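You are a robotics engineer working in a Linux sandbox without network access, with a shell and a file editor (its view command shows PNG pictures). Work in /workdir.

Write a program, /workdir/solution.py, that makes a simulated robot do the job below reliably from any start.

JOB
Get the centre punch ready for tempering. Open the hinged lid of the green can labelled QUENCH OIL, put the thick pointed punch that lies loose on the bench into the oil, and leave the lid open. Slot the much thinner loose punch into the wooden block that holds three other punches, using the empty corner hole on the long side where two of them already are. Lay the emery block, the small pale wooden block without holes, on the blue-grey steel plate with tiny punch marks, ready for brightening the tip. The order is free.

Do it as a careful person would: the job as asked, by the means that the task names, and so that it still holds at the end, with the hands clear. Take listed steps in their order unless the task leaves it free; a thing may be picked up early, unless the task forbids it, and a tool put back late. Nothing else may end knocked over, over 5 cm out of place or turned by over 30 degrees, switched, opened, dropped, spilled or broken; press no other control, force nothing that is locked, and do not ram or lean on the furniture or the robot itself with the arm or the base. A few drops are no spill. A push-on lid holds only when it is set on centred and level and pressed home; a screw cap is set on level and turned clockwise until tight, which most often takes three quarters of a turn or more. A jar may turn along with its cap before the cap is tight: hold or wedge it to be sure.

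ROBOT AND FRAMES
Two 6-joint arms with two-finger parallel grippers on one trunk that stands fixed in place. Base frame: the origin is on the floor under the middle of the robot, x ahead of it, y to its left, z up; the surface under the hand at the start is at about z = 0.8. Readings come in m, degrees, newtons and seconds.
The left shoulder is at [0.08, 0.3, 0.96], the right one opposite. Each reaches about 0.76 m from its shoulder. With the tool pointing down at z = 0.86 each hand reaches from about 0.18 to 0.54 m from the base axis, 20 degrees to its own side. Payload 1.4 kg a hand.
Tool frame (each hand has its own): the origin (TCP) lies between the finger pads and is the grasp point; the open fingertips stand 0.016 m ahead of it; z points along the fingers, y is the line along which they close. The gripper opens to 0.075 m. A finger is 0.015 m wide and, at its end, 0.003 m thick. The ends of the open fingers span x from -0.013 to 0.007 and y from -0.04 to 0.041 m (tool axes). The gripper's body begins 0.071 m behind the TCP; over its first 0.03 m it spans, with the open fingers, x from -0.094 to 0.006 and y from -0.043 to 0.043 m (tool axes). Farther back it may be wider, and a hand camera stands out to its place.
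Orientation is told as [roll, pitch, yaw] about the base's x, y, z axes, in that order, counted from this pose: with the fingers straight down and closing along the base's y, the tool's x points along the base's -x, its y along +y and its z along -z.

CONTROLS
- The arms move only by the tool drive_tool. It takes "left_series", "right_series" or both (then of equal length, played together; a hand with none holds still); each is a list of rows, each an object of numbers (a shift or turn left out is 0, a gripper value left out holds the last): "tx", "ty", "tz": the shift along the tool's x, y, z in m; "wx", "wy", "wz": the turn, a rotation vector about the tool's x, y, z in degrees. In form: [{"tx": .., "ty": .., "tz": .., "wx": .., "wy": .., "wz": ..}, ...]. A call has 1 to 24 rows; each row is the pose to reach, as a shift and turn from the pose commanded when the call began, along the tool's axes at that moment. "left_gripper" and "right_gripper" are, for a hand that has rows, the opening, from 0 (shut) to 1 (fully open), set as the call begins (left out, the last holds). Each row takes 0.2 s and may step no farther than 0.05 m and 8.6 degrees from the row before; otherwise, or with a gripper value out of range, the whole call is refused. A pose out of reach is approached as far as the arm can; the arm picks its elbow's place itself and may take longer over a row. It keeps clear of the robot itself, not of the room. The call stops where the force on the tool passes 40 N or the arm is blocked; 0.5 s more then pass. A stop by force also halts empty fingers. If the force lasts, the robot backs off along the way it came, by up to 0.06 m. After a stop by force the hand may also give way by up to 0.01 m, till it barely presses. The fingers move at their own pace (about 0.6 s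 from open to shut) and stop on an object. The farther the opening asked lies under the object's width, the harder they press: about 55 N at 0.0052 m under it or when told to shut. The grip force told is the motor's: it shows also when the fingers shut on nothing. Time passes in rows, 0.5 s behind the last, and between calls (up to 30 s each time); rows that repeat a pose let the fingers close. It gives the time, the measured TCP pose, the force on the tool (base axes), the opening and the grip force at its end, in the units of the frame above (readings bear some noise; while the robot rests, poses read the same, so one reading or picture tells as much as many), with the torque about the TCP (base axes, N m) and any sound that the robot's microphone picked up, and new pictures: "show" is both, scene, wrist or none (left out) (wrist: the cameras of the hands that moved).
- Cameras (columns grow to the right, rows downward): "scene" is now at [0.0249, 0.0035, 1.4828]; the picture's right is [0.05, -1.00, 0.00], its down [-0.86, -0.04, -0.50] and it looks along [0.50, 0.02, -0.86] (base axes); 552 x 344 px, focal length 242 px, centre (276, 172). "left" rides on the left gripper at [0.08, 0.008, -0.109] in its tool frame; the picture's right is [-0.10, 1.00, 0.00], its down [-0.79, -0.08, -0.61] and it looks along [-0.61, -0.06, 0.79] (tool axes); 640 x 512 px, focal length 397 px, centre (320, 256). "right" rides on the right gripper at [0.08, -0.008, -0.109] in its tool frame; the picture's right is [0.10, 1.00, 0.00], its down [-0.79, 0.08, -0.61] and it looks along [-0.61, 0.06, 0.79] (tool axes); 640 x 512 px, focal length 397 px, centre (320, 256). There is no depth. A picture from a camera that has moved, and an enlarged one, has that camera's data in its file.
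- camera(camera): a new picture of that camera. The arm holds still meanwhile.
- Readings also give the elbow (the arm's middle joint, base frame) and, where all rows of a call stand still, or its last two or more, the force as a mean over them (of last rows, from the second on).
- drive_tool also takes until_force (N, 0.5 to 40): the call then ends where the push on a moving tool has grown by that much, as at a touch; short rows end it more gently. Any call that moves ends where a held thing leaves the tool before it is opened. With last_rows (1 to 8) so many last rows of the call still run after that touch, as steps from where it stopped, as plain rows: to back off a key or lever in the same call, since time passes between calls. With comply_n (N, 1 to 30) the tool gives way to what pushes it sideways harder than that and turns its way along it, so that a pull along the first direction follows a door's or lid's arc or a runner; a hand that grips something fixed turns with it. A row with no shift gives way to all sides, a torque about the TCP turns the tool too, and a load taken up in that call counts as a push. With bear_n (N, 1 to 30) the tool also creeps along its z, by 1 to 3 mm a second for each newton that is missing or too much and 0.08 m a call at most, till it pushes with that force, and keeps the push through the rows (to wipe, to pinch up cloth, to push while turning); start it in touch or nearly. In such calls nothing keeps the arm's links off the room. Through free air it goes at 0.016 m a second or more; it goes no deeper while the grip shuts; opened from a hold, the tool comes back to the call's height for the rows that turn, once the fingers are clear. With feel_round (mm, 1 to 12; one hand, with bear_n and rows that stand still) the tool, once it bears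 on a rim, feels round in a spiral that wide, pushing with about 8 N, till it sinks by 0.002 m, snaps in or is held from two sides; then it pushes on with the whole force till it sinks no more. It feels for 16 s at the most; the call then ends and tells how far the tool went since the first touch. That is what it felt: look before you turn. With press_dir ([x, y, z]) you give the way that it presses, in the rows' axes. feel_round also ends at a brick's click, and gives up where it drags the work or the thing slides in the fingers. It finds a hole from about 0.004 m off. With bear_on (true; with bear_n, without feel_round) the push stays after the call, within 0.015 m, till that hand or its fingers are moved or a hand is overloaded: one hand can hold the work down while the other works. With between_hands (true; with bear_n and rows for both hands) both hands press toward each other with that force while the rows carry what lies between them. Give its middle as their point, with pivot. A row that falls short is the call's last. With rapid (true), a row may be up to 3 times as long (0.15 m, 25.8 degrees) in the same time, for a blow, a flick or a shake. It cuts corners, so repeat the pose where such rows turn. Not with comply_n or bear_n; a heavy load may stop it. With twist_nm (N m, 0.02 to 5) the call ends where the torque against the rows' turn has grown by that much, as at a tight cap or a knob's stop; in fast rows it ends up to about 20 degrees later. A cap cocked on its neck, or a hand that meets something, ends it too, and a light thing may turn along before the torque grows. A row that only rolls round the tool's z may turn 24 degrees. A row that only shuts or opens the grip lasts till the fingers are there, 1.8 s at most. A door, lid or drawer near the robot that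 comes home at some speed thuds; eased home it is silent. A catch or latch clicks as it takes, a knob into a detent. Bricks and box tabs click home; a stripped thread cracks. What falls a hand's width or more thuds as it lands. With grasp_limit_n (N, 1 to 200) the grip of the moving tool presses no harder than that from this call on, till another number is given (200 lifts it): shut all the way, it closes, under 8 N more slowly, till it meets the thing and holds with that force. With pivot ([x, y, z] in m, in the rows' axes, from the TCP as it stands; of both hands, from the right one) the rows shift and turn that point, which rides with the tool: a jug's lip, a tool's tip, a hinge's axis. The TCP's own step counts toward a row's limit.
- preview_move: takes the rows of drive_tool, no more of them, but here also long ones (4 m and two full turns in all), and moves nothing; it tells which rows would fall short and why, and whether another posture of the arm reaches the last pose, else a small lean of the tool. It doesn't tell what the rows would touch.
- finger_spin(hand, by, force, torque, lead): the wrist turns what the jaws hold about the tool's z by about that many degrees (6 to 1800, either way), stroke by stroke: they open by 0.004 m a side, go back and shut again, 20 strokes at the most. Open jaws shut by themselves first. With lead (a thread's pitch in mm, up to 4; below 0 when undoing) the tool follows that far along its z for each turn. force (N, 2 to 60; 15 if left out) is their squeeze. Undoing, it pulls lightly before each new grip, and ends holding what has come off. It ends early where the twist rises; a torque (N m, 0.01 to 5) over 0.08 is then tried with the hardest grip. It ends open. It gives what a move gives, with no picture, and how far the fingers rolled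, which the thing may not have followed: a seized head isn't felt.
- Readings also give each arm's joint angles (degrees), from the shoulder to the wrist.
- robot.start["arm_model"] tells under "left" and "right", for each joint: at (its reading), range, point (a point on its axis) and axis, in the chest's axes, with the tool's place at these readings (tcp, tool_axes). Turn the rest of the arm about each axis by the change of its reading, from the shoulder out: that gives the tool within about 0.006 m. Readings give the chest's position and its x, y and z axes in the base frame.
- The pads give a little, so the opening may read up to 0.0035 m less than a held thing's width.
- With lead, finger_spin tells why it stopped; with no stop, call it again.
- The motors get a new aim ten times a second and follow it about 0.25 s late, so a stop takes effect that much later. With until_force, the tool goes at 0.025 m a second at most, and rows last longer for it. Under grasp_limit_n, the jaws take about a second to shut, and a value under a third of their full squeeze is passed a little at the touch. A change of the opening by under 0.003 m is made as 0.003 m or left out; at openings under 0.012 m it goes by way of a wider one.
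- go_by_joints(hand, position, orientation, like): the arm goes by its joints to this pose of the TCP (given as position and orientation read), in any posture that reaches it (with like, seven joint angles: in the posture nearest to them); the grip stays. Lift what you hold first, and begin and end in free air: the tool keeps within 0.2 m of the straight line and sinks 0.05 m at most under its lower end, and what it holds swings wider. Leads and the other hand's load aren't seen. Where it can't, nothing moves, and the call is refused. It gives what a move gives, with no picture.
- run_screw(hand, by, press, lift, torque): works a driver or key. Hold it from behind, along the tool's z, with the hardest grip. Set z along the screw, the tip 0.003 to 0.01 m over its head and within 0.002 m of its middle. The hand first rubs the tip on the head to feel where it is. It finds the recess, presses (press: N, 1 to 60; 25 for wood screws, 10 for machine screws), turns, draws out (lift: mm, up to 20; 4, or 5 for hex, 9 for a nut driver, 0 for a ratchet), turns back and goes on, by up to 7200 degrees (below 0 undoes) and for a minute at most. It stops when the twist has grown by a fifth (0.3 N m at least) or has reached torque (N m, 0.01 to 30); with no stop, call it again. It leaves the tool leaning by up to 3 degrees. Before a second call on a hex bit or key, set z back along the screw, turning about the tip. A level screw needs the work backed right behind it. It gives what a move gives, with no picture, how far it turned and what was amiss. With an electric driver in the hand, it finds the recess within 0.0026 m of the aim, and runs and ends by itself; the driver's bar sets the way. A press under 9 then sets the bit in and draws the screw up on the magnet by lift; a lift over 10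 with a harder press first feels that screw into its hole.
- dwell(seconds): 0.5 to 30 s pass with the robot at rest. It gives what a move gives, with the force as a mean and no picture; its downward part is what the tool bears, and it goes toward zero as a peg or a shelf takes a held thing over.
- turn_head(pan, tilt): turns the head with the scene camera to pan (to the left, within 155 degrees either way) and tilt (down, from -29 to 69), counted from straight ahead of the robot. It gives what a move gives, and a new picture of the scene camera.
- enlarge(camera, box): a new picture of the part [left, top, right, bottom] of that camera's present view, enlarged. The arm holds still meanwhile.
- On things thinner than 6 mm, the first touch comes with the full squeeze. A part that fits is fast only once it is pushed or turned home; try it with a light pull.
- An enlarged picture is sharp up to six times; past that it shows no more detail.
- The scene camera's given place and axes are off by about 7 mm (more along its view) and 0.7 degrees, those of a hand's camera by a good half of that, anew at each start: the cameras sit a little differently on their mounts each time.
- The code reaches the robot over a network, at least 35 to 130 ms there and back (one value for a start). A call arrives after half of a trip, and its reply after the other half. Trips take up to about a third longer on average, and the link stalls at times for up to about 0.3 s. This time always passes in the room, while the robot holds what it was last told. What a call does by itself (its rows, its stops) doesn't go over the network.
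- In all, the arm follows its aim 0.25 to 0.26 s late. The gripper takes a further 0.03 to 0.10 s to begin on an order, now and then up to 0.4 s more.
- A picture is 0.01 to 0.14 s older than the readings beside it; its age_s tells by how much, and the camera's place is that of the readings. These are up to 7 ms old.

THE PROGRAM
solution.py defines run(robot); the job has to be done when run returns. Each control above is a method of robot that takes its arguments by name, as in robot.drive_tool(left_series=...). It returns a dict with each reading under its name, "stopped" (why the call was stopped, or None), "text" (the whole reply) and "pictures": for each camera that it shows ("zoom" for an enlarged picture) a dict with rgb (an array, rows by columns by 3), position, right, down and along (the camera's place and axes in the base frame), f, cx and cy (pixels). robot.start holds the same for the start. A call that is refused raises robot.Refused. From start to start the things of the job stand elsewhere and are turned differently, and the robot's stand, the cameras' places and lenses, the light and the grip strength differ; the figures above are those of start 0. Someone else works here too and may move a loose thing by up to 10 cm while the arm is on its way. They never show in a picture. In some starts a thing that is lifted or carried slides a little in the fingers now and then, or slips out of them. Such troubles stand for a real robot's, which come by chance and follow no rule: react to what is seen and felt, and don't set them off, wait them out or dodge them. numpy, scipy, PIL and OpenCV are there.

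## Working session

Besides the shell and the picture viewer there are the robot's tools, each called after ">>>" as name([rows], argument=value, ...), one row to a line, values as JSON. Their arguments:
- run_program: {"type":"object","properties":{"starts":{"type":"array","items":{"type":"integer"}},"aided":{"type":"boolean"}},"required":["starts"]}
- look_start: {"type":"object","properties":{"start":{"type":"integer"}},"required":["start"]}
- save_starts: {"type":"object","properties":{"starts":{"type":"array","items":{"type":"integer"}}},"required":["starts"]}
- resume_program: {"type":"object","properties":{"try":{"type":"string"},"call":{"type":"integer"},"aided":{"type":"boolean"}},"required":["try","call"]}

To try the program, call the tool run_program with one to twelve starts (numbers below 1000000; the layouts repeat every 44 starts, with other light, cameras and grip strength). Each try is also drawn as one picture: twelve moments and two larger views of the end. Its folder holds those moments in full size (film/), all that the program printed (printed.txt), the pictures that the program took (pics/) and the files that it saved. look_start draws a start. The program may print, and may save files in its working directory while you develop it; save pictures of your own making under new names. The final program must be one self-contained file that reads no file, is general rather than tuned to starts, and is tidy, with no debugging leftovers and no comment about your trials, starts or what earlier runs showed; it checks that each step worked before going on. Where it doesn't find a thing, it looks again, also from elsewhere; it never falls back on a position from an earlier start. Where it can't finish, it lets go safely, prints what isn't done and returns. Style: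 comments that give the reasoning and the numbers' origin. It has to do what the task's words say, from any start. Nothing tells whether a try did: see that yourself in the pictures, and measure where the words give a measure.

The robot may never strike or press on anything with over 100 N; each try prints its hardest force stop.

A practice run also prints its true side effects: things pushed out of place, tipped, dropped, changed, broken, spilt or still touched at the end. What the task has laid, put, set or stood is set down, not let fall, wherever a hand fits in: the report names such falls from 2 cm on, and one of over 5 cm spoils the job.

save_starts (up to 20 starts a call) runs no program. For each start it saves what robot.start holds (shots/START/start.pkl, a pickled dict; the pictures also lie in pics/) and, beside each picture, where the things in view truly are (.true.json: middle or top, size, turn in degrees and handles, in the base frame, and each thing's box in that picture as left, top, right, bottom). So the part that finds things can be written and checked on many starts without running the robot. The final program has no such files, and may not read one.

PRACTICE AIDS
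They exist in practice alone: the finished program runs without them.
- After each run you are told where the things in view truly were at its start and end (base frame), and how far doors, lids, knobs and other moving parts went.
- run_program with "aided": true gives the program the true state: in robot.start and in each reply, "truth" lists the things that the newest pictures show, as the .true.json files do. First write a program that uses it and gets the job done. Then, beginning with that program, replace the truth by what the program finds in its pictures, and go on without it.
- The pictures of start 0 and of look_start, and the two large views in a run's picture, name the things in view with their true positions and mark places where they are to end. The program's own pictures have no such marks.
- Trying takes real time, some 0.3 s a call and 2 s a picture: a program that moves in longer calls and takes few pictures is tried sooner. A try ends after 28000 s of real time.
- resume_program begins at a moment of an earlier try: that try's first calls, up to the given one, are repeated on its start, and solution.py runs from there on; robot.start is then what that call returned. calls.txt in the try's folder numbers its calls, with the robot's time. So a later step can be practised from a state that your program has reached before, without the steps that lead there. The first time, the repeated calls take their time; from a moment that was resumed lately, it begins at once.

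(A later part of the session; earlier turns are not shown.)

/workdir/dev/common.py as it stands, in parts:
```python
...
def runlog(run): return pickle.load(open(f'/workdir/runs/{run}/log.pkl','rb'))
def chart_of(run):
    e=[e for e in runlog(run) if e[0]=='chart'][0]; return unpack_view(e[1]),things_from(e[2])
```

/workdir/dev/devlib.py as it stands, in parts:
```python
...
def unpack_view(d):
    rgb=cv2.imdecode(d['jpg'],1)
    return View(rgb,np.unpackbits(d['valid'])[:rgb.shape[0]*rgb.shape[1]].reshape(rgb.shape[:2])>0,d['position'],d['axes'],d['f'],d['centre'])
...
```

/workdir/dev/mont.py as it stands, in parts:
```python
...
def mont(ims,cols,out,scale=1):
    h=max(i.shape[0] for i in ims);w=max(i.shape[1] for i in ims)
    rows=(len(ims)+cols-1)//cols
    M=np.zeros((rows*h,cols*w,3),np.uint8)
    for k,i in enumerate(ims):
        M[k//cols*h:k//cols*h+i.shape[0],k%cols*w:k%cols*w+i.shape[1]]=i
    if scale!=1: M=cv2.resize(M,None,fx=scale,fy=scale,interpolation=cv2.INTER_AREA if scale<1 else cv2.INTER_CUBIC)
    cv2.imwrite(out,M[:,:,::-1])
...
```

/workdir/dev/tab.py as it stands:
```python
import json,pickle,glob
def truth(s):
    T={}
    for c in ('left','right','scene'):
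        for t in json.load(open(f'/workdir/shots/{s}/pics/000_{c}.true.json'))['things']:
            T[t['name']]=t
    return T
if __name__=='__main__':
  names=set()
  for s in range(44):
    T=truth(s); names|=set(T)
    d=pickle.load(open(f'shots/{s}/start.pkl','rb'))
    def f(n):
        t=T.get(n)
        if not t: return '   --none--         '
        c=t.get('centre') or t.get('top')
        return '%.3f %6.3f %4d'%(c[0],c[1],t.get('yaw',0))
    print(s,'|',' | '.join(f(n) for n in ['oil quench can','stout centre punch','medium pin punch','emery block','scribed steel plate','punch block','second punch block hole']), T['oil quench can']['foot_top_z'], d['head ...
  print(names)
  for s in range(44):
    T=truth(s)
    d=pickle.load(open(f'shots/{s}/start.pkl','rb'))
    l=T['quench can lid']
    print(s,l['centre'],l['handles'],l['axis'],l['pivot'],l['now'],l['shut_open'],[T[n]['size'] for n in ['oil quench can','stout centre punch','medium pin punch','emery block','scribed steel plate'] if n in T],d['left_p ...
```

```bash
cd /workdir/dev; cat parts/p5_calib.py parts/p7_plan.py
```

```text
# --------------------------------------------------------------- calibration

@dataclass
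class Sighting:
    """Spots of bench in a hand's picture (as tangents from the camera's axis)
    and in the head camera's chart (as pixels), with the motor angles."""
    hand: str
    motor: np.ndarray
    tangents: np.ndarray
    chart_pixels: np.ndarray


# An arm's errors, as usual value and spread: its camera's mount (as stated),
# its base's stance, the joints' offsets and their sag under load (as measured).
ARM_ERRORS = np.array([[0] * 6 + [0, 0, 0, 0, -0.9 * DEG, 0] + [0] * 6 + [0, 0.4 * DEG, 1.8 * DEG, 1.6 * DEG, 4 * DEG, 0],
                       [0.003] * 3 + [0.3 * DEG] * 3 + [0.004, 0.004, 0.003, 0.4 * DEG, 0.4 * DEG, 0]
                       + [4 * DEG] * 6 + [0, 0.4 * DEG, 0.6 * DEG, 1.2 * DEG, 3 * DEG, 0]])
HEAD_SPREAD = np.array([0.006] * 3 + [0.6 * DEG] * 3)
# Beyond these a sighting may be off by this much in each joint, and a spot by 0.7 px.
STRAY, SPOT_SPREAD = 0.1 * DEG, 0.7 / 397


def calibrate(chart, arms, sightings):
    """Fit the arms' errors to the sightings, and return the head camera's.
    Each unknown is counted in its own spread, which makes it its own misfit."""
    groups = {}
    for hand in HANDS:
        own = [s for s in sightings if s.hand == hand]
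        if own:
            motor = np.array([s.motor for s in own])
            groups[hand] = (motor, Chain(hand).moments(motor), np.array([s.tangents for s in own]),
                            np.array([s.chart_pixels for s in own]))
    cuts = np.cumsum([6] + [24 + 6 * len(group[0]) for group in groups.values()])

    def per_arm(x):
        for hand, part in zip(groups, np.split(x, cuts)[1:]):
            mount, stance, offset, sag = np.split(ARM_ERRORS[0] + ARM_ERRORS[1] * part[:24], 4)
            yield hand, mount, Chain(hand, stance), offset, sag, STRAY * part[24:].reshape(-1, 6)

    def misfit(x):
        head, out = chart.nudged(HEAD_SPREAD * x[:6]), [x]
        for hand, mount, chain, offset, sag, stray in per_arm(x):
            motor, moments, tangents, chart_pixels = groups[hand]
            position, axes = camera_pose(chain, motor + offset + sag * moments + stray, mount)
            local = (head.on_level(chart_pixels, BENCH_Z) - position[:, None]) @ axes
            out.append((local[..., :2] / local[..., 2:] - tangents).ravel() / SPOT_SPREAD)
        return np.concatenate(out)

    # First plainly, then so that a false sighting cannot pull the rest along.
    x = least_squares(misfit, np.zeros(cuts[-1]), max_nfev=8).x
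    x = least_squares(misfit, x, loss="cauchy", f_scale=3, max_nfev=8).x
    for hand, *errors, _ in per_arm(x):
        arm = arms[hand]
        arm.mount, arm.chain, arm.offset, arm.sag = errors
    LOG.append(('calib',x.copy(),cuts,list(groups)))  #DEV
    return HEAD_SPREAD * x[:6]


def viewpoints(arm, count, shapes, room, centre, spread, seed):
    """Unlike poses, `room` clear of everything, from which the hand's camera
    looks down on the bench within `spread` (x, y) of `centre`."""
    rng = np.random.default_rng(seed)
    n = 4000
    rot = tool_axes(rng.uniform(-2.3, 2.3, n), rng.uniform(-0.5, 0.9, n), rng.uniform(-0.5, 0.5, n))
    # The fingers hide the picture's lower part; the free part's middle is 19 degrees off the tool's z.
    gaze = apply(rot, [-0.33, 0, 0.94])
    spot = np.c_[centre[:2] + spread * rng.uniform(-1, 1, (n, 2)), np.full(n, BENCH_Z)]
    pos = spot - rng.uniform(0.22, 0.45, (n, 1)) * gaze - apply(rot, [0.08, 0, -0.109])
    q, slack = arm.solve(pos, rot)
    # The arm keeps to its own side of the trunk.
    usable = (slack > 8 * DEG) & (gaze[:, 2] < -0.55) & (q[:, 0] < 50 * DEG) & (q[:, 2] < 135 * DEG)
    q = q[usable]
    q = q[clearance(arm.chain, q, FULL_GAP, shapes) > room]
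    chosen = [arm.q]
    for _ in range(min(count, len(q))):
        chosen.append(q[norm(q[:, None] - chosen).min(1).argmax()])
    tour = [chosen.pop(0)]
    while chosen:
        tour.append(chosen.pop(int(np.argmin(norm((np.array(chosen) - tour[-1]) * JOINT_LEVER)))))
    return tour[1:]


# ------------------------------------------------------------------ planning

LEAST_SLACK = 2 * DEG


def strain(arm, pos, rot, gap, shapes, least_room, ample_room=0.02, **options):
    """Joint angles for tool poses, and a cost for each: none with room to spare
    round the hand and in the joints, infinite where either runs out."""
    pos, rot = np.broadcast_to(pos, rot.shape[:-1]), rot
    q, slack = arm.solve(pos, rot)
    usable = (slack > LEAST_SLACK) & (q[..., 0] < 60 * DEG)
    room = np.full(slack.shape, -1.0)
    room[usable] = clearance(arm.chain, q[usable], gap, shapes, **options)
    cost = (np.maximum(1 - slack / (14 * DEG), 0)**2
            + 1.5 * np.maximum((ample_room - room) / (ample_room - least_room), 0)**2)
    return q, np.where(room > least_room, cost, np.inf)


# The middle of the finger pads, where the knob's head is to lie.
KNOB_PINCH = np.array([-0.004, 0, 0.002])
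KNOB_GAP = 0.045


def knob_grip(can, angle, spin, tilt):
    """The tool pinching the knob's head across, spun about and tilted from its axis."""
    hinge, axes = lid_frame(can, angle)
    rot = axes @ tool_axes(spin, tilt)
    return hinge + apply(axes, KNOB_MIDDLE) - apply(rot, KNOB_PINCH), rot


def plan_lid(arm, can, shapes, last=100 * DEG):
    """The cheapest way to swing the lid by its knob, as far as the arm can.

    The head is round, so it can spin and tilt between the pads as the lid
    turns; each 5 degrees of the lid may take 10 of either. Returns the cost and
    rows of lid angle, spin and tilt.
    """
    spins, tilts = np.arange(-180, 180, 10) * DEG, np.arange(-50, 101, 10) * DEG
    spin, tilt = np.meshgrid(spins, tilts, indexing="ij")
    angles = np.linspace(can.detail, last, int(round((last - can.detail) / (5 * DEG))) + 1)
    moves = list(itertools.product((-1, 0, 1), repeat=2))

    def shifted(table, move):
        padded = np.pad(np.roll(table, move[0], 0), [(0, 0), (1, 1)] + [(0, 0)] * (table.ndim - 2),
                        constant_values=np.inf)
        return padded[:, 1 - move[1]:1 - move[1] + len(tilts)]

    def coming_and_going(angle):
        pos, rot = knob_grip(can, angle, spin, tilt)
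        around = shapes + can_solids(can) + [lid_solid(can, angle, under=0.02)]
        return strain(arm, pos - 0.04 * rot[..., 2], rot, KNOB_GAP, around, 0.004)[1]

    total, stages, before = coming_and_going(angles[0]), [], None
    for angle in angles:
        around = shapes + can_solids(can) + [lid_solid(can, angle, under=0.02)]
        q, cost = strain(arm, *knob_grip(can, angle, spin, tilt), KNOB_GAP, around, 0.003, 0.012)
        options = [total]
        if before is not None:
            steps = [abs(shifted(before, move) - q).max(-1) for move in moves]
            options = [np.where(step < 25 * DEG, shifted(total, move) + 0.25 * np.hypot(*move), np.inf)
                       for move, step in zip(moves, steps)]
        total, before = np.min(options, 0) + 0.4 * cost, q
        if not np.isfinite(total).any():
            break
        stages.append((total, np.argmin(options, 0)))
    while stages and not np.isfinite(total := stages[-1][0] + coming_and_going(angles[len(stages) - 1])).any():
        stages.pop()
    if len(stages) < 2:
        return np.inf, np.zeros((1, 3))
    i, j = np.unravel_index(total.argmin(), total.shape)
    rows = []
    for angle, (_, choice) in reversed(list(zip(angles, stages))):
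        rows.append((angle, spins[i], tilts[j]))
        move = moves[choice[i, j]]
        i, j = (i - move[0]) % len(spins), j - move[1]
    return total.min(), np.unwrap(rows[::-1], axis=0)


def plan_rim_lift(arm, can, shapes, last=100 * DEG):
    """The cheapest way to lift the lid by its edge and push it over from beneath.

    The lid overhangs the wall by 3 mm. The shut fingers, held flat like a
    chisel, touch the wall below it, slide up, slip in over the rim and follow
    the lid's arc. Returns the cost and the joint angles: off the wall, at the
    wall, the way up, and drawn back.
    """
    bearing, dip, roll, swing = grid(np.arange(-75, 76, 5) * DEG, np.array([0, 8, 16]) * DEG,
                                     np.array([-90, 90]) * DEG, np.arange(-30, 31, 15) * DEG)
    outward = heading(can.yaw + bearing)

    def tool(tip, share=0.0):
        rot = tool_axes(can.yaw + bearing + np.pi + share * swing, np.pi / 2 - dip * (1 - share)) @ turn(2, roll)
        return tip - FINGERTIP_Z * rot[..., 2], rot

    # Radius and height of the tip. It is aimed 2 mm into the wall, to be sure to touch it.
    stages = [strain(arm, *tool(can.at(0, 0, z) + radius * outward), 0.0, shapes, 0.01) for radius, z in (
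        (CAN_RADIUS + 0.03, CAN_RIM_Z - 0.012), (CAN_RADIUS - 0.002, CAN_RIM_Z - 0.012),
        (CAN_RADIUS - 0.002, CAN_RIM_Z + 0.008), (CAN_RADIUS - 0.006, CAN_RIM_Z + 0.016),
        (CAN_RADIUS - 0.018, CAN_RIM_Z + 0.022))]
    on_lid = LID_MIDDLE + 0.025 * heading(bearing) - [0, 0, 0.005]
    for share in np.linspace(0, 1, 12):
        angle = 22 * DEG + share * (last - 22 * DEG)
        hinge, axes = lid_frame(can, angle)
        pos, rot = tool(hinge + on_lid @ axes.T, share)
        # The fingers are to touch the lid, so it is checked a little farther open.
        around = shapes + can_solids(can) + [lid_solid(can, angle + 8 * DEG, over=0.02)]
        stages.append(strain(arm, pos, rot, 0.0, around, 0.002, 0.008))
    stages.append(strain(arm, pos - 0.05 * rot[..., 2], rot, 0.0, around, 0.002, 0.008))
    q, costs = (np.array(part) for part in zip(*stages))
    cost = 0.4 * costs.sum(0) + (bearing / (50 * DEG))**2 + abs(swing) + dip
    return cost.min(), q[:, cost.argmin()]


@dataclass
class Hold:
    """Where a held thing's middle and axes lie in the tool's axes; one or many."""
    kind: str
    centre: np.ndarray
    axes: np.ndarray

    def tool(self, centre, axes):
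        """The tool's pose that puts the thing at this one."""
        rot = axes @ flip(self.axes)
        return centre - apply(rot, self.centre), rot

    def __getitem__(self, index):
        return Hold(self.kind, self.centre[index], self.axes[index])

    @property
    def points(self):
        along, across, up = grid(np.linspace(-0.5, 0.5, 7), [-0.5, 0.5], [-0.5, 0.5])
        return self.centre + (np.c_[along, across, up] * SIZE[self.kind]) @ self.axes.T


# Per thing: the opening to come in with, the fingertips' height over the bench,
# and the grip's places along it, from the middle.
TAKE_GAP = {"thin": 0.045, "thick": 0.052, "emery": FULL_GAP}
TAKE_HEIGHT = {"thin": 0.002, "thick": 0.003, "emery": 0.005}
TAKE_SHIFTS = {"thin": np.arange(-0.02, 0.016, 0.005), "thick": np.arange(-0.035, 0.021, 0.011),
               "emery": np.arange(-0.036, 0.037, 0.012)}
LIFT = 0.06 * UP


def grasps(arm, thing, shapes, gap):
    """The ways to take a lying thing across its width, and their costs."""
    way, shift, pitch = grid([0, np.pi], TAKE_SHIFTS[thing.kind], np.arange(-30, 53, 5) * DEG)
    rot = tool_axes(thing.yaw + way, pitch)
    pos = thing.centre + shift[:, None] * thing.axes[:, 0] - apply(rot, [-0.002, 0, 0.011])
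    pos[:, 2] = BENCH_Z + TAKE_HEIGHT[thing.kind] - (finger_points(gap) @ flip(rot))[..., 2].min(-1)
    cost = (strain(arm, pos, rot, gap, shapes, 0.004, 0.015, tips_on_bench=True)[1]
            + sum(0.5 * strain(arm, pos + share * LIFT, rot, gap, shapes, 0.004, 0.015)[1] for share in (0.5, 1))
            + 0.5 * (pitch / (50 * DEG))**2 + 0.5 * (shift / 0.035)**2)
    usable = np.isfinite(cost)
    return Hold(thing.kind, apply(flip(rot), thing.centre - pos), flip(rot) @ thing.axes)[usable], cost[usable]


def upright(spin, tilt, down):
    """A punch's axes when it stands: tip down (1) or head down (-1), tilted in the fingers' plane."""
    return turn(2, spin) @ turn(1, tilt + down * np.pi / 2)


def berths(kind, things):
    """Where a thing may be let go: its middle and axes, the way back out, and a cost."""
    half = SIZE[kind][0] / 2
    if kind == "emery":
        plate = things["plate"]
        skew, along, across = grid(np.arange(-180, 180, 10) * DEG, [-0.015, 0, 0.015], [-0.008, 0, 0.008])
        centre = plate.at(0, 0, BENCH_Z + SIZE["plate"][2] + SIZE[kind][2] / 2) + np.c_[along, across] @ plate.axes.T[:2]
        cost = 1.5 * np.sin(skew)**2 + abs(along) / 0.01 + abs(across) / 0.005
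        return centre, turn(2, plate.yaw + skew), np.tile(0.045 * UP, (len(cost), 1)), cost
    if kind == "thin":
        # Head down it stands like the others. The hole's play allows 16 degrees.
        spin, tilt, down, short = grid(np.arange(-180, 180, 10) * DEG, np.array([-7, 0, 7]) * DEG, [-1, 1], [0, 0.007])
        axes = upright(spin, tilt, down)
        rise = -down[:, None] * axes[..., 0]
        depth = RACK_TOP_Z - HOLE_FLOOR_Z
        centre = goal_hole(things["rack"]) - depth / 2 * UP + (half - depth / 2 + short)[:, None] * rise
        return centre, axes, (depth + 0.02 - short)[:, None] * rise, 4.0 * (down > 0) + 6 * abs(tilt) + 100 * short
    spin, tilt, down, depth = grid(np.arange(-180, 180, 15) * DEG, np.arange(-24, 25, 12) * DEG, [-1, 1],
                                   np.arange(0.06, 0.13, 0.015))
    axes = upright(spin, tilt, down)
    rise = -down[:, None] * axes[..., 0]
    centre = things["can"].at(0, 0, CAN_RIM_Z - depth[0] / 2) + np.c_[0 * depth, 0 * depth, (depth[0] - depth) / 2] \
        + (half - depth / 2)[:, None] * rise
    return centre, axes, (depth + 0.02)[:, None] * UP, abs(tilt) + 30 * (0.13 - depth)


# The fingers open this much more than the thing's width to let it go.
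RELEASE_PLAY = 0.022


def plan_berth(arm, holds, hold_cost, things):
    """The best of the holds together with its set-down: cost, hold, and the tool's poses."""
    kind = holds.kind
    shapes = obstacles(things, without=[kind])
    centre, axes, out, cost = berths(kind, things)
    pos, rot = holds[:, None].tool(centre, axes)
    cost = hold_cost[:, None] + cost
    gap = SIZE[kind][1] + RELEASE_PLAY
    # Reach is quick to check; the room is then checked for the likeliest only.
    for step in (0, out):
        slack = arm.solve(pos + step, rot)[1]
        cost = np.where(slack > LEAST_SLACK, cost, np.inf)
    ranked = np.argsort(cost, axis=None)[:np.isfinite(cost).sum()]
    best = (np.inf, None, None)
    for first in range(0, len(ranked), 1500):
        i, j = np.unravel_index(ranked[first:first + 1500], cost.shape)
        if cost[i[0], j[0]] > best[0]:
            break
        p, r = pos[i, j], rot[i, j]
        away = np.broadcast_to(0.045 * UP, p.shape) if kind == "emery" else 0.015 * UP - 0.06 * r[..., 2]
        total = cost[i, j] + strain(arm, p, r, gap, shapes, 0.003, 0.01)[1]
        for step in (out[j] / 2, out[j], away):
            total += 0.4 * strain(arm, p + step, r, gap, shapes, 0.003, 0.015)[1]
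        k = total.argmin()
        if total[k] < best[0]:
            best = (total[k], holds[i[k]], (p[k], r[k], out[j[k]], away[k]))
    return best


def plan_transfer(arms, kind, things):
    """The arm, hold and opening that serve best to take a thing and set it down."""
    for gap in (TAKE_GAP[kind], SIZE[kind][1] + 0.016):
        options = []
        for arm in arms:
            holds, cost = grasps(arm, things[kind], obstacles(things, without=[kind]), gap)
            options.append((*plan_berth(arm, holds, cost, things), arm))
        cost, hold, berth, arm = min(options, key=lambda option: option[0])
        if np.isfinite(cost):
            return arm, hold, gap, cost, berth
    raise Trouble(f"no way to take the {kind} and set it down")
```

```bash
cd /workdir/dev; cat parts/p8_shop.py devlib.py common.py m_all.py m_data.py mont.py; ls /workdir /workdir/runs /workdir/shots | head -120
```

```text
# ------------------------------------------------------------------- the job

# Swung out to the side, the arm leaves the head camera a free view of the bench.
PARK = np.array([-65, -10, 100, 50, 90, 0]) * DEG
HEAD_PAN, HEAD_TILT = 5, 52


class Job:
    def __init__(self, robot):
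        self.robot = robot
        self.arms = {hand: Arm(robot, hand) for hand in HANDS}
        self.things = {}
        self.sightings = []
        self.head_error = np.zeros(6)

    # Looking

    def head_tiles(self, points):
        """Enlargements of the head camera that cover these points, as one view."""
        size = np.array(self.head.rgb.shape[1::-1])
        pixels = np.clip(self.head.project(points), 0, size - 1)
        # A focal length of 1150 px gives about 1.3 px to the millimetre on the bench.
        tile = np.round(size * self.head.f / 1150).astype(int)
        low, high = pixels.min(0), pixels.max(0)
        counts = np.ceil((high - low + 1) / (tile - 2)).astype(int)
        steps = [np.linspace(a, b - t, n) if n > 1 else [(a + b - t) / 2] for a, b, t, n in zip(low, high, tile, counts)]
        tiles = []
        for corner in itertools.product(*steps):
            corner = np.clip(np.round(corner), 0, size - tile).astype(int)
            if ((pixels >= corner) & (pixels <= corner + tile)).all(1).any():
                reply = self.robot.enlarge(camera="scene", box=np.r_[corner, corner + tile].tolist())
                tiles.append(reply["pictures"]["zoom"])
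        return stitch(tiles)

    def take_chart(self):
        x, y, z = grid(np.arange(0.25, 0.86, 0.03), np.arange(-0.45, 0.65, 0.03), [BENCH_Z, KNOB_Z])
        wanted = (z == BENCH_Z) | ((x > 0.4) & (x < 0.8) & (y > -0.15) & (y < 0.55))
        self.chart = self.head_tiles(np.c_[x, y, z][wanted])

    def sight(self, arm):
        """A look with the hand's camera, which also adds to the calibration."""
        view = arm.look()
        chart = self.chart.nudged(self.head_error)
        known = sum(s.hand == arm.hand for s in self.sightings) >= 3
        searches = ((12, 16), (4, 12)) if known else ((40, 24), (8, 16), (4, 12))
        match = bench_matches(view, Plan(chart, BENCH_Z, 0.001), searches)
        LOG.append(('sight',arm.hand,arm.q,arm.gap,pack(view),match and (len(match[0]),match[2]),truth_now(self.robot)))  #DEV
        if match is None:
            return view
        pixels, points, change = match
        some = np.linspace(0, len(pixels) - 1, 30).astype(int)
        self.sightings.append(Sighting(arm.hand, arm.motor, (pixels[some] - view.centre) / view.f,
                                       chart.project(points[some])))
        return view.nudged(change)

    def recalibrate(self):
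        if self.sightings:
            self.head_error = calibrate(self.chart, self.arms, self.sightings)

    # Moving

    def travel(self, arm, goal, shapes, margin=0.025, load=None, speed=0.2):
        stop = arm.follow(route(arm.chain, arm.q, goal, arm.gap, shapes, load, margin)[1:], speed)
        if stop:
            raise Trouble(f"the {arm.hand} arm was stopped on its way: {stop}")
        if load is None:
            arm.learn_drag()

    def park(self, arm):
        self.travel(arm, PARK, obstacles(self.things))

    def rise(self, arm):
        """From the start, straight up with open fingers, then up at the shoulder and aside."""
        pos, rot = arm.pose
        q, slack = arm.solve(pos + np.linspace(0.01, 0.05, 5)[:, None] * UP, rot)
        q = q[np.logical_and.accumulate(slack > 2 * DEG)]
        if len(q):
            arm.follow(q, 0.15)
        top = arm.q - np.array([0, 25, 0, 0, 0, 0]) * DEG
        arm.follow(top[None], 0.15, opening=0.0)
        arm.follow(np.array([np.r_[top[0], PARK[1:]], PARK]), opening=FULL_GAP)
        arm.resync()

    def calibrate_arms(self):
        """The first views keep well clear, as the hand may be 4 cm from where it is read."""
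        bench = self.things["bench"]
        for arm in self.arms.values():
            centre = bench.at(0.25, 0.1 * SIDE[arm.hand], BENCH_Z)
            for seed, (count, room) in enumerate(((3, 0.08), (7, 0.04))):
                shapes = obstacles(self.things)
                for q in viewpoints(arm, count, shapes, room, centre, np.array([0.17, 0.27]), seed):
                    try:
                        self.travel(arm, q, shapes, margin=0.8 * room)
                    except Trouble:
                        continue
                    self.sight(arm)
                self.recalibrate()
            self.park(arm)

    def prepare(self):
        for arm in self.arms.values():
            self.rise(arm)
        self.head = View.of(self.robot.turn_head(pan=HEAD_PAN, tilt=HEAD_TILT)["pictures"]["scene"])
        self.take_chart()
        self.things = dev_things(self.robot)  #DEV
        LOG.append(('chart',pack(self.chart),dict(TRUTH)))  #DEV
        self.calibrate_arms()


import pickle
LOG=[]; TRUTH={}
class Spy:
    def __init__(s,r): s.r=r; s.start=r.start; s.Refused=r.Refused; s.n=0; s.note(r.start)
    def note(s,rep):
        for t in rep.get('truth') or []: TRUTH[t['name']]=t
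        return rep
    def __getattr__(s,name):
        def f(**k):
            s.n+=1
            return s.note(getattr(s.r,name)(**k))
        return f
def truth_now(robot): return dict(TRUTH)
def pack(v):
    return dict(jpg=cv2.imencode('.png',v.rgb)[1],valid=np.packbits(v.valid),position=v.position,axes=v.axes,f=v.f,centre=v.centre)
def unpack_view(d):
    rgb=cv2.imdecode(d['jpg'],1)
    return View(rgb,np.unpackbits(d['valid'])[:rgb.shape[0]*rgb.shape[1]].reshape(rgb.shape[:2])>0,d['position'],d['axes'],d['f'],d['centre'])
def things_from(T):
    W={}
    for k,n in (('thin','medium pin punch'),('thick','stout centre punch'),('emery','emery block'),('plate','scribed steel plate')):
        if n in T: W[k]=Thing(k,*T[n]['centre'][:2],T[n]['yaw']*DEG)
    if 'oil quench can' in T: W['can']=Thing('can',*T['oil quench can']['centre'][:2],(T['oil quench can']['yaw']-90)*DEG,T['quench can lid']['now']*DEG if 'quench can lid' in T else 0.0)
    if 'punch block' in T: W['rack']=Thing('rack',*T['punch block']['centre'][:2],(T['punch block']['yaw']+90)*DEG,-1.0)
    if 'rack' in W:
        ys=[t.y for t in W.values()]; W['bench']=Thing('bench',W['rack'].x-0.2,(min(ys)+max(ys))/2,0.0,(max(ys)-min(ys))/2+0.27)
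    return W
def dev_things(robot): return things_from(TRUTH)
def save_state(job,path):
    pickle.dump(dict(arms={h:dict({k:getattr(a,k) for k in ('offset','sag','mount','aim','drag','lead')},ch=vars(a.chain)) for h,a in job.arms.items()},chart=pack(job.chart),head=pack(job.head),head_error=job.head_error,
       sightings=[vars(s) for s in job.sightings],things={k:vars(t) for k,t in job.things.items()},truth=dict(TRUTH),n=job.robot.n),open(path,'wb'))
def load_state(job,path):
    d=pickle.load(open(path,'rb'))
    for h,a in job.arms.items(): vars(a).update(d['arms'][h]); vars(a.chain).update(a.ch)
    job.chart=unpack_view(d['chart']); job.head=unpack_view(d['head']); job.head_error=d['head_error']
    job.sightings=[Sighting(**s) for s in d['sightings']]; job.things={k:Thing(**t) for k,t in d['things'].items()}; TRUTH.update(d['truth'])
np.set_printoptions(suppress=True,linewidth=200,precision=3)
import sys,glob,json,pickle,time
sys.path.insert(0,'/workdir/dev')
import numpy as np
def source():
    return ''.join(open(f).read() for f in sorted(glob.glob('/workdir/dev/parts/p*.py'))+['/workdir/dev/devlib.py'])
import os
_n='sol_all_%d'%os.getpid()
open(f'/tmp/{_n}.py','w').write(source())
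sys.path.insert(0,'/tmp'); sys.dont_write_bytecode=True
exec(f'from {_n} import *'); SOL=sys.modules[_n]; os.remove(f'/tmp/{_n}.py')
from tab import truth
from mont import mont
def layout(s): return things_from(truth(s%44))
class FakeRobot:
    def __init__(s,n=0): s.start=pickle.load(open(f'/workdir/shots/{n}/start.pkl','rb'))
def runlog(run): return pickle.load(open(f'/workdir/runs/{run}/log.pkl','rb'))
def chart_of(run):
    e=[e for e in runlog(run) if e[0]=='chart'][0]; return unpack_view(e[1]),things_from(e[2])
def tr(robot,n):
    robot.camera(camera='scene'); t=TRUTH[n]; return t['centre'],t.get('yaw'),t.get('tilt'),t.get('now')
NAME={'thin':'medium pin punch','thick':'stout centre punch','emery':'emery block'}
def lid(job,robot):
    can=job.things['can']; others=obstacles(job.things,['can'])
    c,q,arm=min([(*plan_rim_lift(a,can,others),a) for a in job.arms.values()],key=lambda o:o[0])
    arm.grip(0)
    job.travel(arm,q[0],obstacles(job.things)); arm.settle(q[0]); print('call',robot.n,arm.hand,'F',arm.force)
    for part in (q[1:2],q[2:3],q[3:5],q[5:-1],q[-1:]):
        st=arm.follow(part,0.04)
        print(st,'err',((arm.pose[0]-forward(arm.hand,part[-1])[0])*1e3).round(1),'F',arm.force,tr(robot,'quench can lid')[3],TRUTH['oil quench can']['centre'])
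    can.detail=LID_STOP
    job.park(arm)
def move(job,robot,kind):
    robot.camera(camera='scene'); job.things.update({k:v for k,v in dev_things(robot).items() if k==kind})
    arm,hold,gap,c,(p,r,out,away)=plan_transfer(job.arms.values(),kind,job.things)
    th=job.things[kind]; pos,rot=hold.tool(th.centre,th.axes)
    arm.grip(gap)
    job.travel(arm,arm.solve(pos+LIFT,rot)[0],obstacles(job.things))
    job.sight(arm)
    arm.follow(arm.line(pos+0.012*UP,rot),0.08); arm.settle(arm.solve(pos+0.012*UP,rot)[0])
    arm.follow(arm.line(pos,rot),0.04)
    print(kind,arm.hand,'take err',((arm.pose[0]-pos)*1e3).round(1),end=' ')
    arm.grip(0); print('gap',arm.gap,end=' ')
    arm.follow(arm.line(pos+LIFT,rot),0.08); print(arm.gap,end=' '); job.sight(arm)
    others=obstacles(job.things,[kind])
    job.travel(arm,arm.solve(p+out,r)[0],others,load=hold.points,speed=0.15); arm.settle(arm.solve(p+out,r)[0]); job.sight(arm)
    t=tr(robot,NAME[kind]); P,R=arm.pose
    print(arm.gap,'hold err',((t[0]-(P+R@hold.centre))*1e3).round(1),t[1:3],end=' ')
    st=arm.follow(arm.line(p,r),0.05)
    print(st,'put err',((arm.pose[0]-p)*1e3).round(1),tr(robot,NAME[kind])[0],end=' ')
    arm.grip(SIZE[kind][1]+RELEASE_PLAY)
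    arm.follow(arm.line(p+away,r),0.08)
    print(tr(robot,NAME[kind]))
    c=p+r@hold.centre; A=r@hold.axes
    job.things.pop(kind)
    if kind=='thin': job.things[kind]=Thing('slotted',*goal_hole(job.things['rack'])[:2],0)
    if kind=='emery': job.things[kind]=Thing('laid',c[0],c[1],np.arctan2(A[1,0],A[0,0]))
    job.park(arm)
def run(robot):
    robot=Spy(robot); job=Job(robot)
    try:
        job.prepare(); save_state(job,'state.pkl'); print('calls',robot.n,[a.drag.round(2) for a in job.arms.values()])
        move(job,robot,'emery'); move(job,robot,'thin')
        lid(job,robot)
        move(job,robot,'thick')
    finally:
        pickle.dump(LOG,open('log.pkl','wb'))
def run(robot):
    robot=Spy(robot); job=Job(robot)
    try:
        job.prepare(); save_state(job,'state.pkl'); print('calls',robot.n,len(job.sightings),(job.head_error*[1e3,1e3,1e3,57,57,57]).round(1))
        for kind in ('emery','thin','thick'):
            th=job.things[kind]; opts=[]
            for a in job.arms.values():
                h,c=grasps(a,th,obstacles(job.things,[kind]),TAKE_GAP[kind])
                if len(c): opts.append((c.min(),h[c.argmin()],a))
            if not opts: continue
            c,hold,arm=min(opts,key=lambda o:o[0]); pos,rot=hold.tool(th.centre,th.axes)
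            q,c=strain(arm,pos+np.array([0.1,0.08,0.06])[:,None]*UP+0.03*rot[:,0],np.tile(rot,(3,1,1)),FULL_GAP,obstacles(job.things),0.02)
            if np.isfinite(c).any():
                job.travel(arm,q[c.argmin()],obstacles(job.things)); job.sight(arm); job.park(arm)
        job.recalibrate(); save_state(job,'state.pkl')
    finally:
        pickle.dump(LOG,open('log.pkl','wb'))
import pickle,sys,cv2,numpy as np
def mont(ims,cols,out,scale=1):
    h=max(i.shape[0] for i in ims);w=max(i.shape[1] for i in ims)
    rows=(len(ims)+cols-1)//cols
    M=np.zeros((rows*h,cols*w,3),np.uint8)
    for k,i in enumerate(ims):
        M[k//cols*h:k//cols*h+i.shape[0],k%cols*w:k%cols*w+i.shape[1]]=i
    if scale!=1: M=cv2.resize(M,None,fx=scale,fy=scale,interpolation=cv2.INTER_AREA if scale<1 else cv2.INTER_CUBIC)
    cv2.imwrite(out,M[:,:,::-1])
if __name__=='__main__':
    ims=[]
    for s in (0,2,14,17,23,32):
        d=pickle.load(open(f'shots/{s}/start.pkl','rb'))
        ims.append(cv2.resize(d['pictures']['scene']['rgb'],None,fx=1.5,fy=1.5,interpolation=cv2.INTER_CUBIC))
    mont(ims,2,'dev/m.png')
/workdir:
dev
pics
runs
shots
solution.py
start0

/workdir/runs:
002_start1
005_start0
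006_start0
007_start8
008_start14
008_start8
009_start8
010_start0
010_start16
011_start0
012_start0
013_start0
014_start24
015_start10
015_start14
015_start17
015_start2
015_start26
015_start31
015_start32
015_start39

/workdir/shots:
0
1
10
11
12
13
14
15
16
17
18
19
2
20
21
22
23
24
25
26
27
28
29
3
30
31
32
33
34
35
36
37
38
39
4
40
41
42
43
5
6
7
8
9
```

```bash
cd /workdir/dev; cat > t20.py <<'E'
from common import *
v,T=chart_of('015_start26'); print(v.rgb.shape,v.f,v.position); print(T)
cv2.imwrite('c26.png',v.rgb[:,:,::-1])
E
python3 t20.py; ls /workdir/runs/015_start26 /workdir/runs/015_start26/pics | head -60
```

```text
(948, 1809, 3) 1150.6 [0.034 0.007 1.493]
{'thin': Thing(kind='thin', x=0.438, y=0.296, yaw=-2.7576202181510405, detail=0.0), 'thick': Thing(kind='thick', x=0.541, y=-0.017, yaw=0.06981317007977318, detail=0.0), 'emery': Thing(kind='emery', x=0.587, y=-0.193, yaw=-1.1519173063162575, detail=0.0), 'plate': Thing(kind='plate', x=0.701, y=-0.124, yaw=1.1519173063162575, detail=0.0), 'can': Thing(kind='can', x=0.582, y=0.121, yaw=-3.1066860685499065, detail=-0.0), 'rack': Thing(kind='rack', x=0.58, y=0.31, yaw=0.0, detail=-1.0), 'bench': Thing(kind='bench', x=0.37999999999999995, y=0.058499999999999996, yaw=0.0, detail=0.5215000000000001)}
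/workdir/runs/015_start26:
calls.txt
film
film.png
log.pkl
pics
printed.txt
solution.py
state.pkl

/workdir/runs/015_start26/pics:
000_left.json
000_left.png
000_right.json
000_right.png
000_scene.json
000_scene.png
011_scene.json
011_scene.png
012_zoom.json
012_zoom.png
013_zoom.json
013_zoom.png
014_zoom.json
014_zoom.png
015_zoom.json
015_zoom.png
016_zoom.json
016_zoom.png
017_zoom.json
017_zoom.png
018_zoom.json
018_zoom.png
019_zoom.json
019_zoom.png
020_zoom.json
020_zoom.png
021_zoom.json
021_zoom.png
022_zoom.json
022_zoom.png
023_zoom.json
023_zoom.png
027_left.json
027_left.png
030_left.json
030_left.png
034_left.json
034_left.png
037_left.json
037_left.png
039_left.json
039_left.png
042_left.json
042_left.png
046_left.json
046_left.png
049_left.json
049_left.png
052_left.json
```

View /workdir/dev/c26.png

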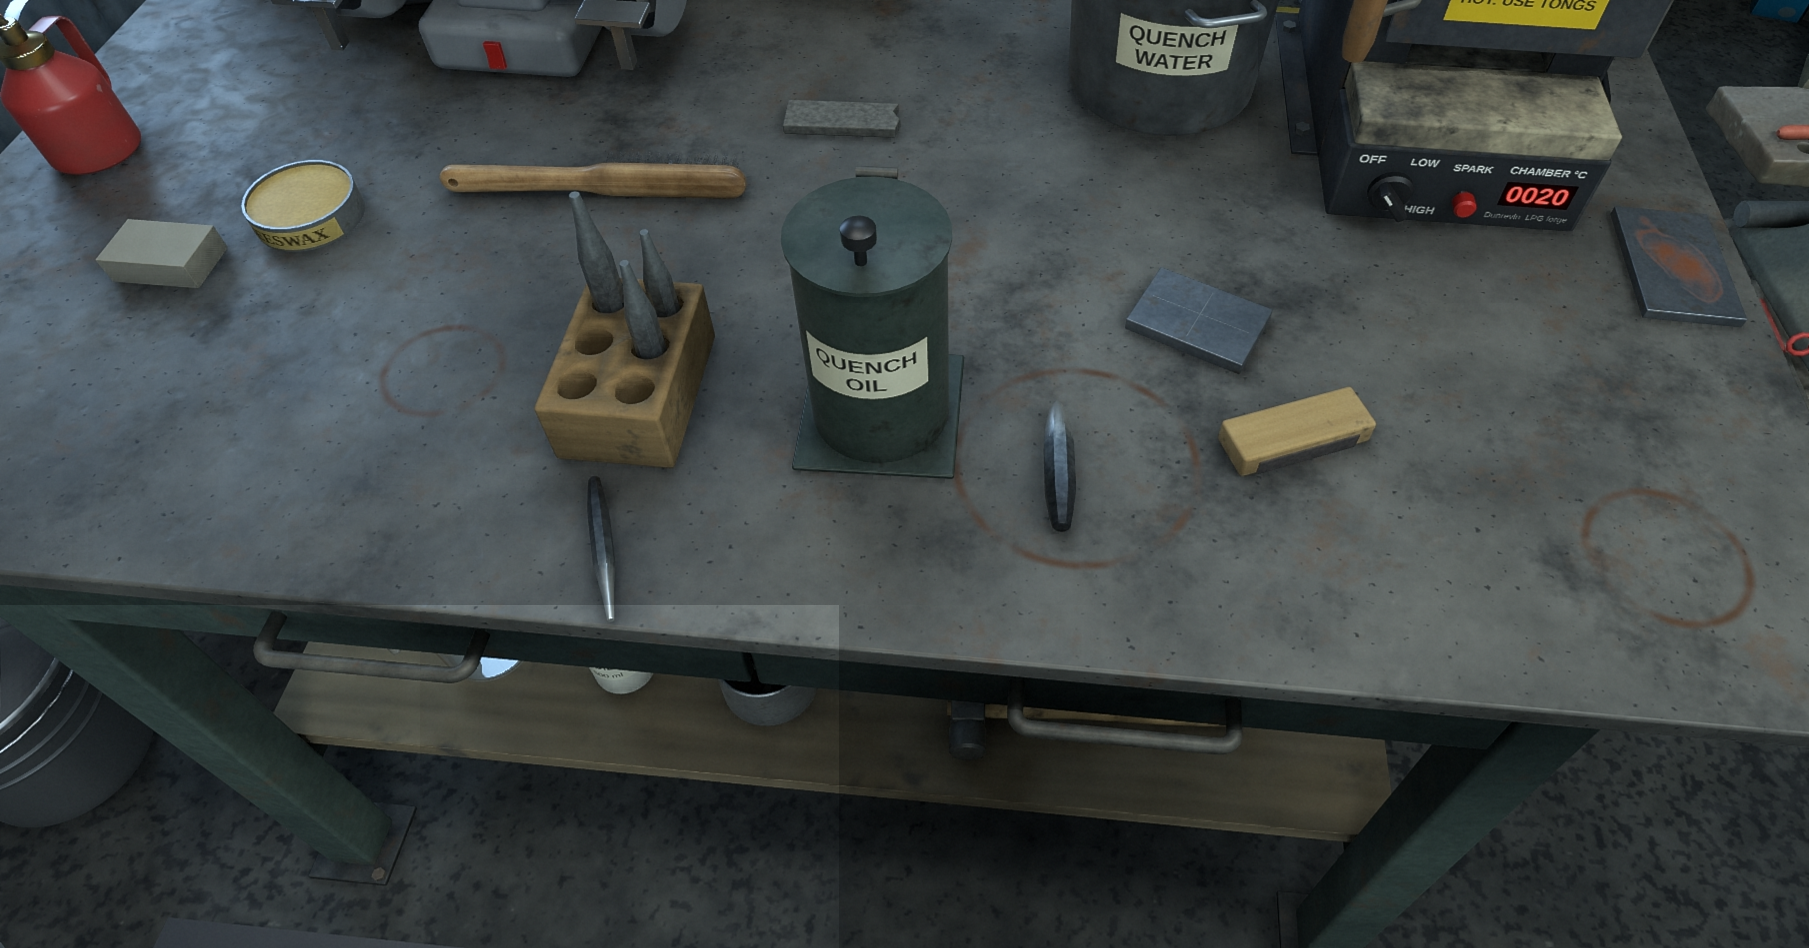

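```bash
cd /workdir/dev; cat > t20.py <<'E'
from common import *
ims=[]
for r in ('015_start26','015_start17','015_start32','015_start2'):
    S=[e for e in runlog(r) if e[0]=='sight'][-3:]
    ims+=[unpack_view(e[4]).rgb for e in S]
mont(ims,3,'m.png',0.85)
E
python3 t20.py; python3 -c "
import json
for t in json.load(open('/workdir/shots/0/pics/000_scene.true.json')) if isinstance(json.load(open('/workdir/shots/0/pics/000_scene.true.json')),list) else json.load(open('/workdir/shots/0/pics/000_scene.true.json')).items(): print(t)
" | cut -c1-400
```

```text
('time_s', 0.0)
('things', [{'name': 'quench can lid', 'centre': [0.556, 0.017, 0.986], 'handles': [[0.584, 0.015, 1.01]], 'moves': 'turns', 'axis': [-0.06, -1.0, 0.0], 'pivot': [0.495, 0.021, 0.984], 'now': -0.0, 'shut_open': [0.0, 105.0], 'box': [260, 81, 299, 116]}, {'name': 'stout centre punch', 'centre': [0.377, 0.068, 0.811], 'size': [0.116, 0.022, 0.022], 'yaw': 115.0, 'tilt': 0, 'foot_top_z': [0.8, 0.822]
```

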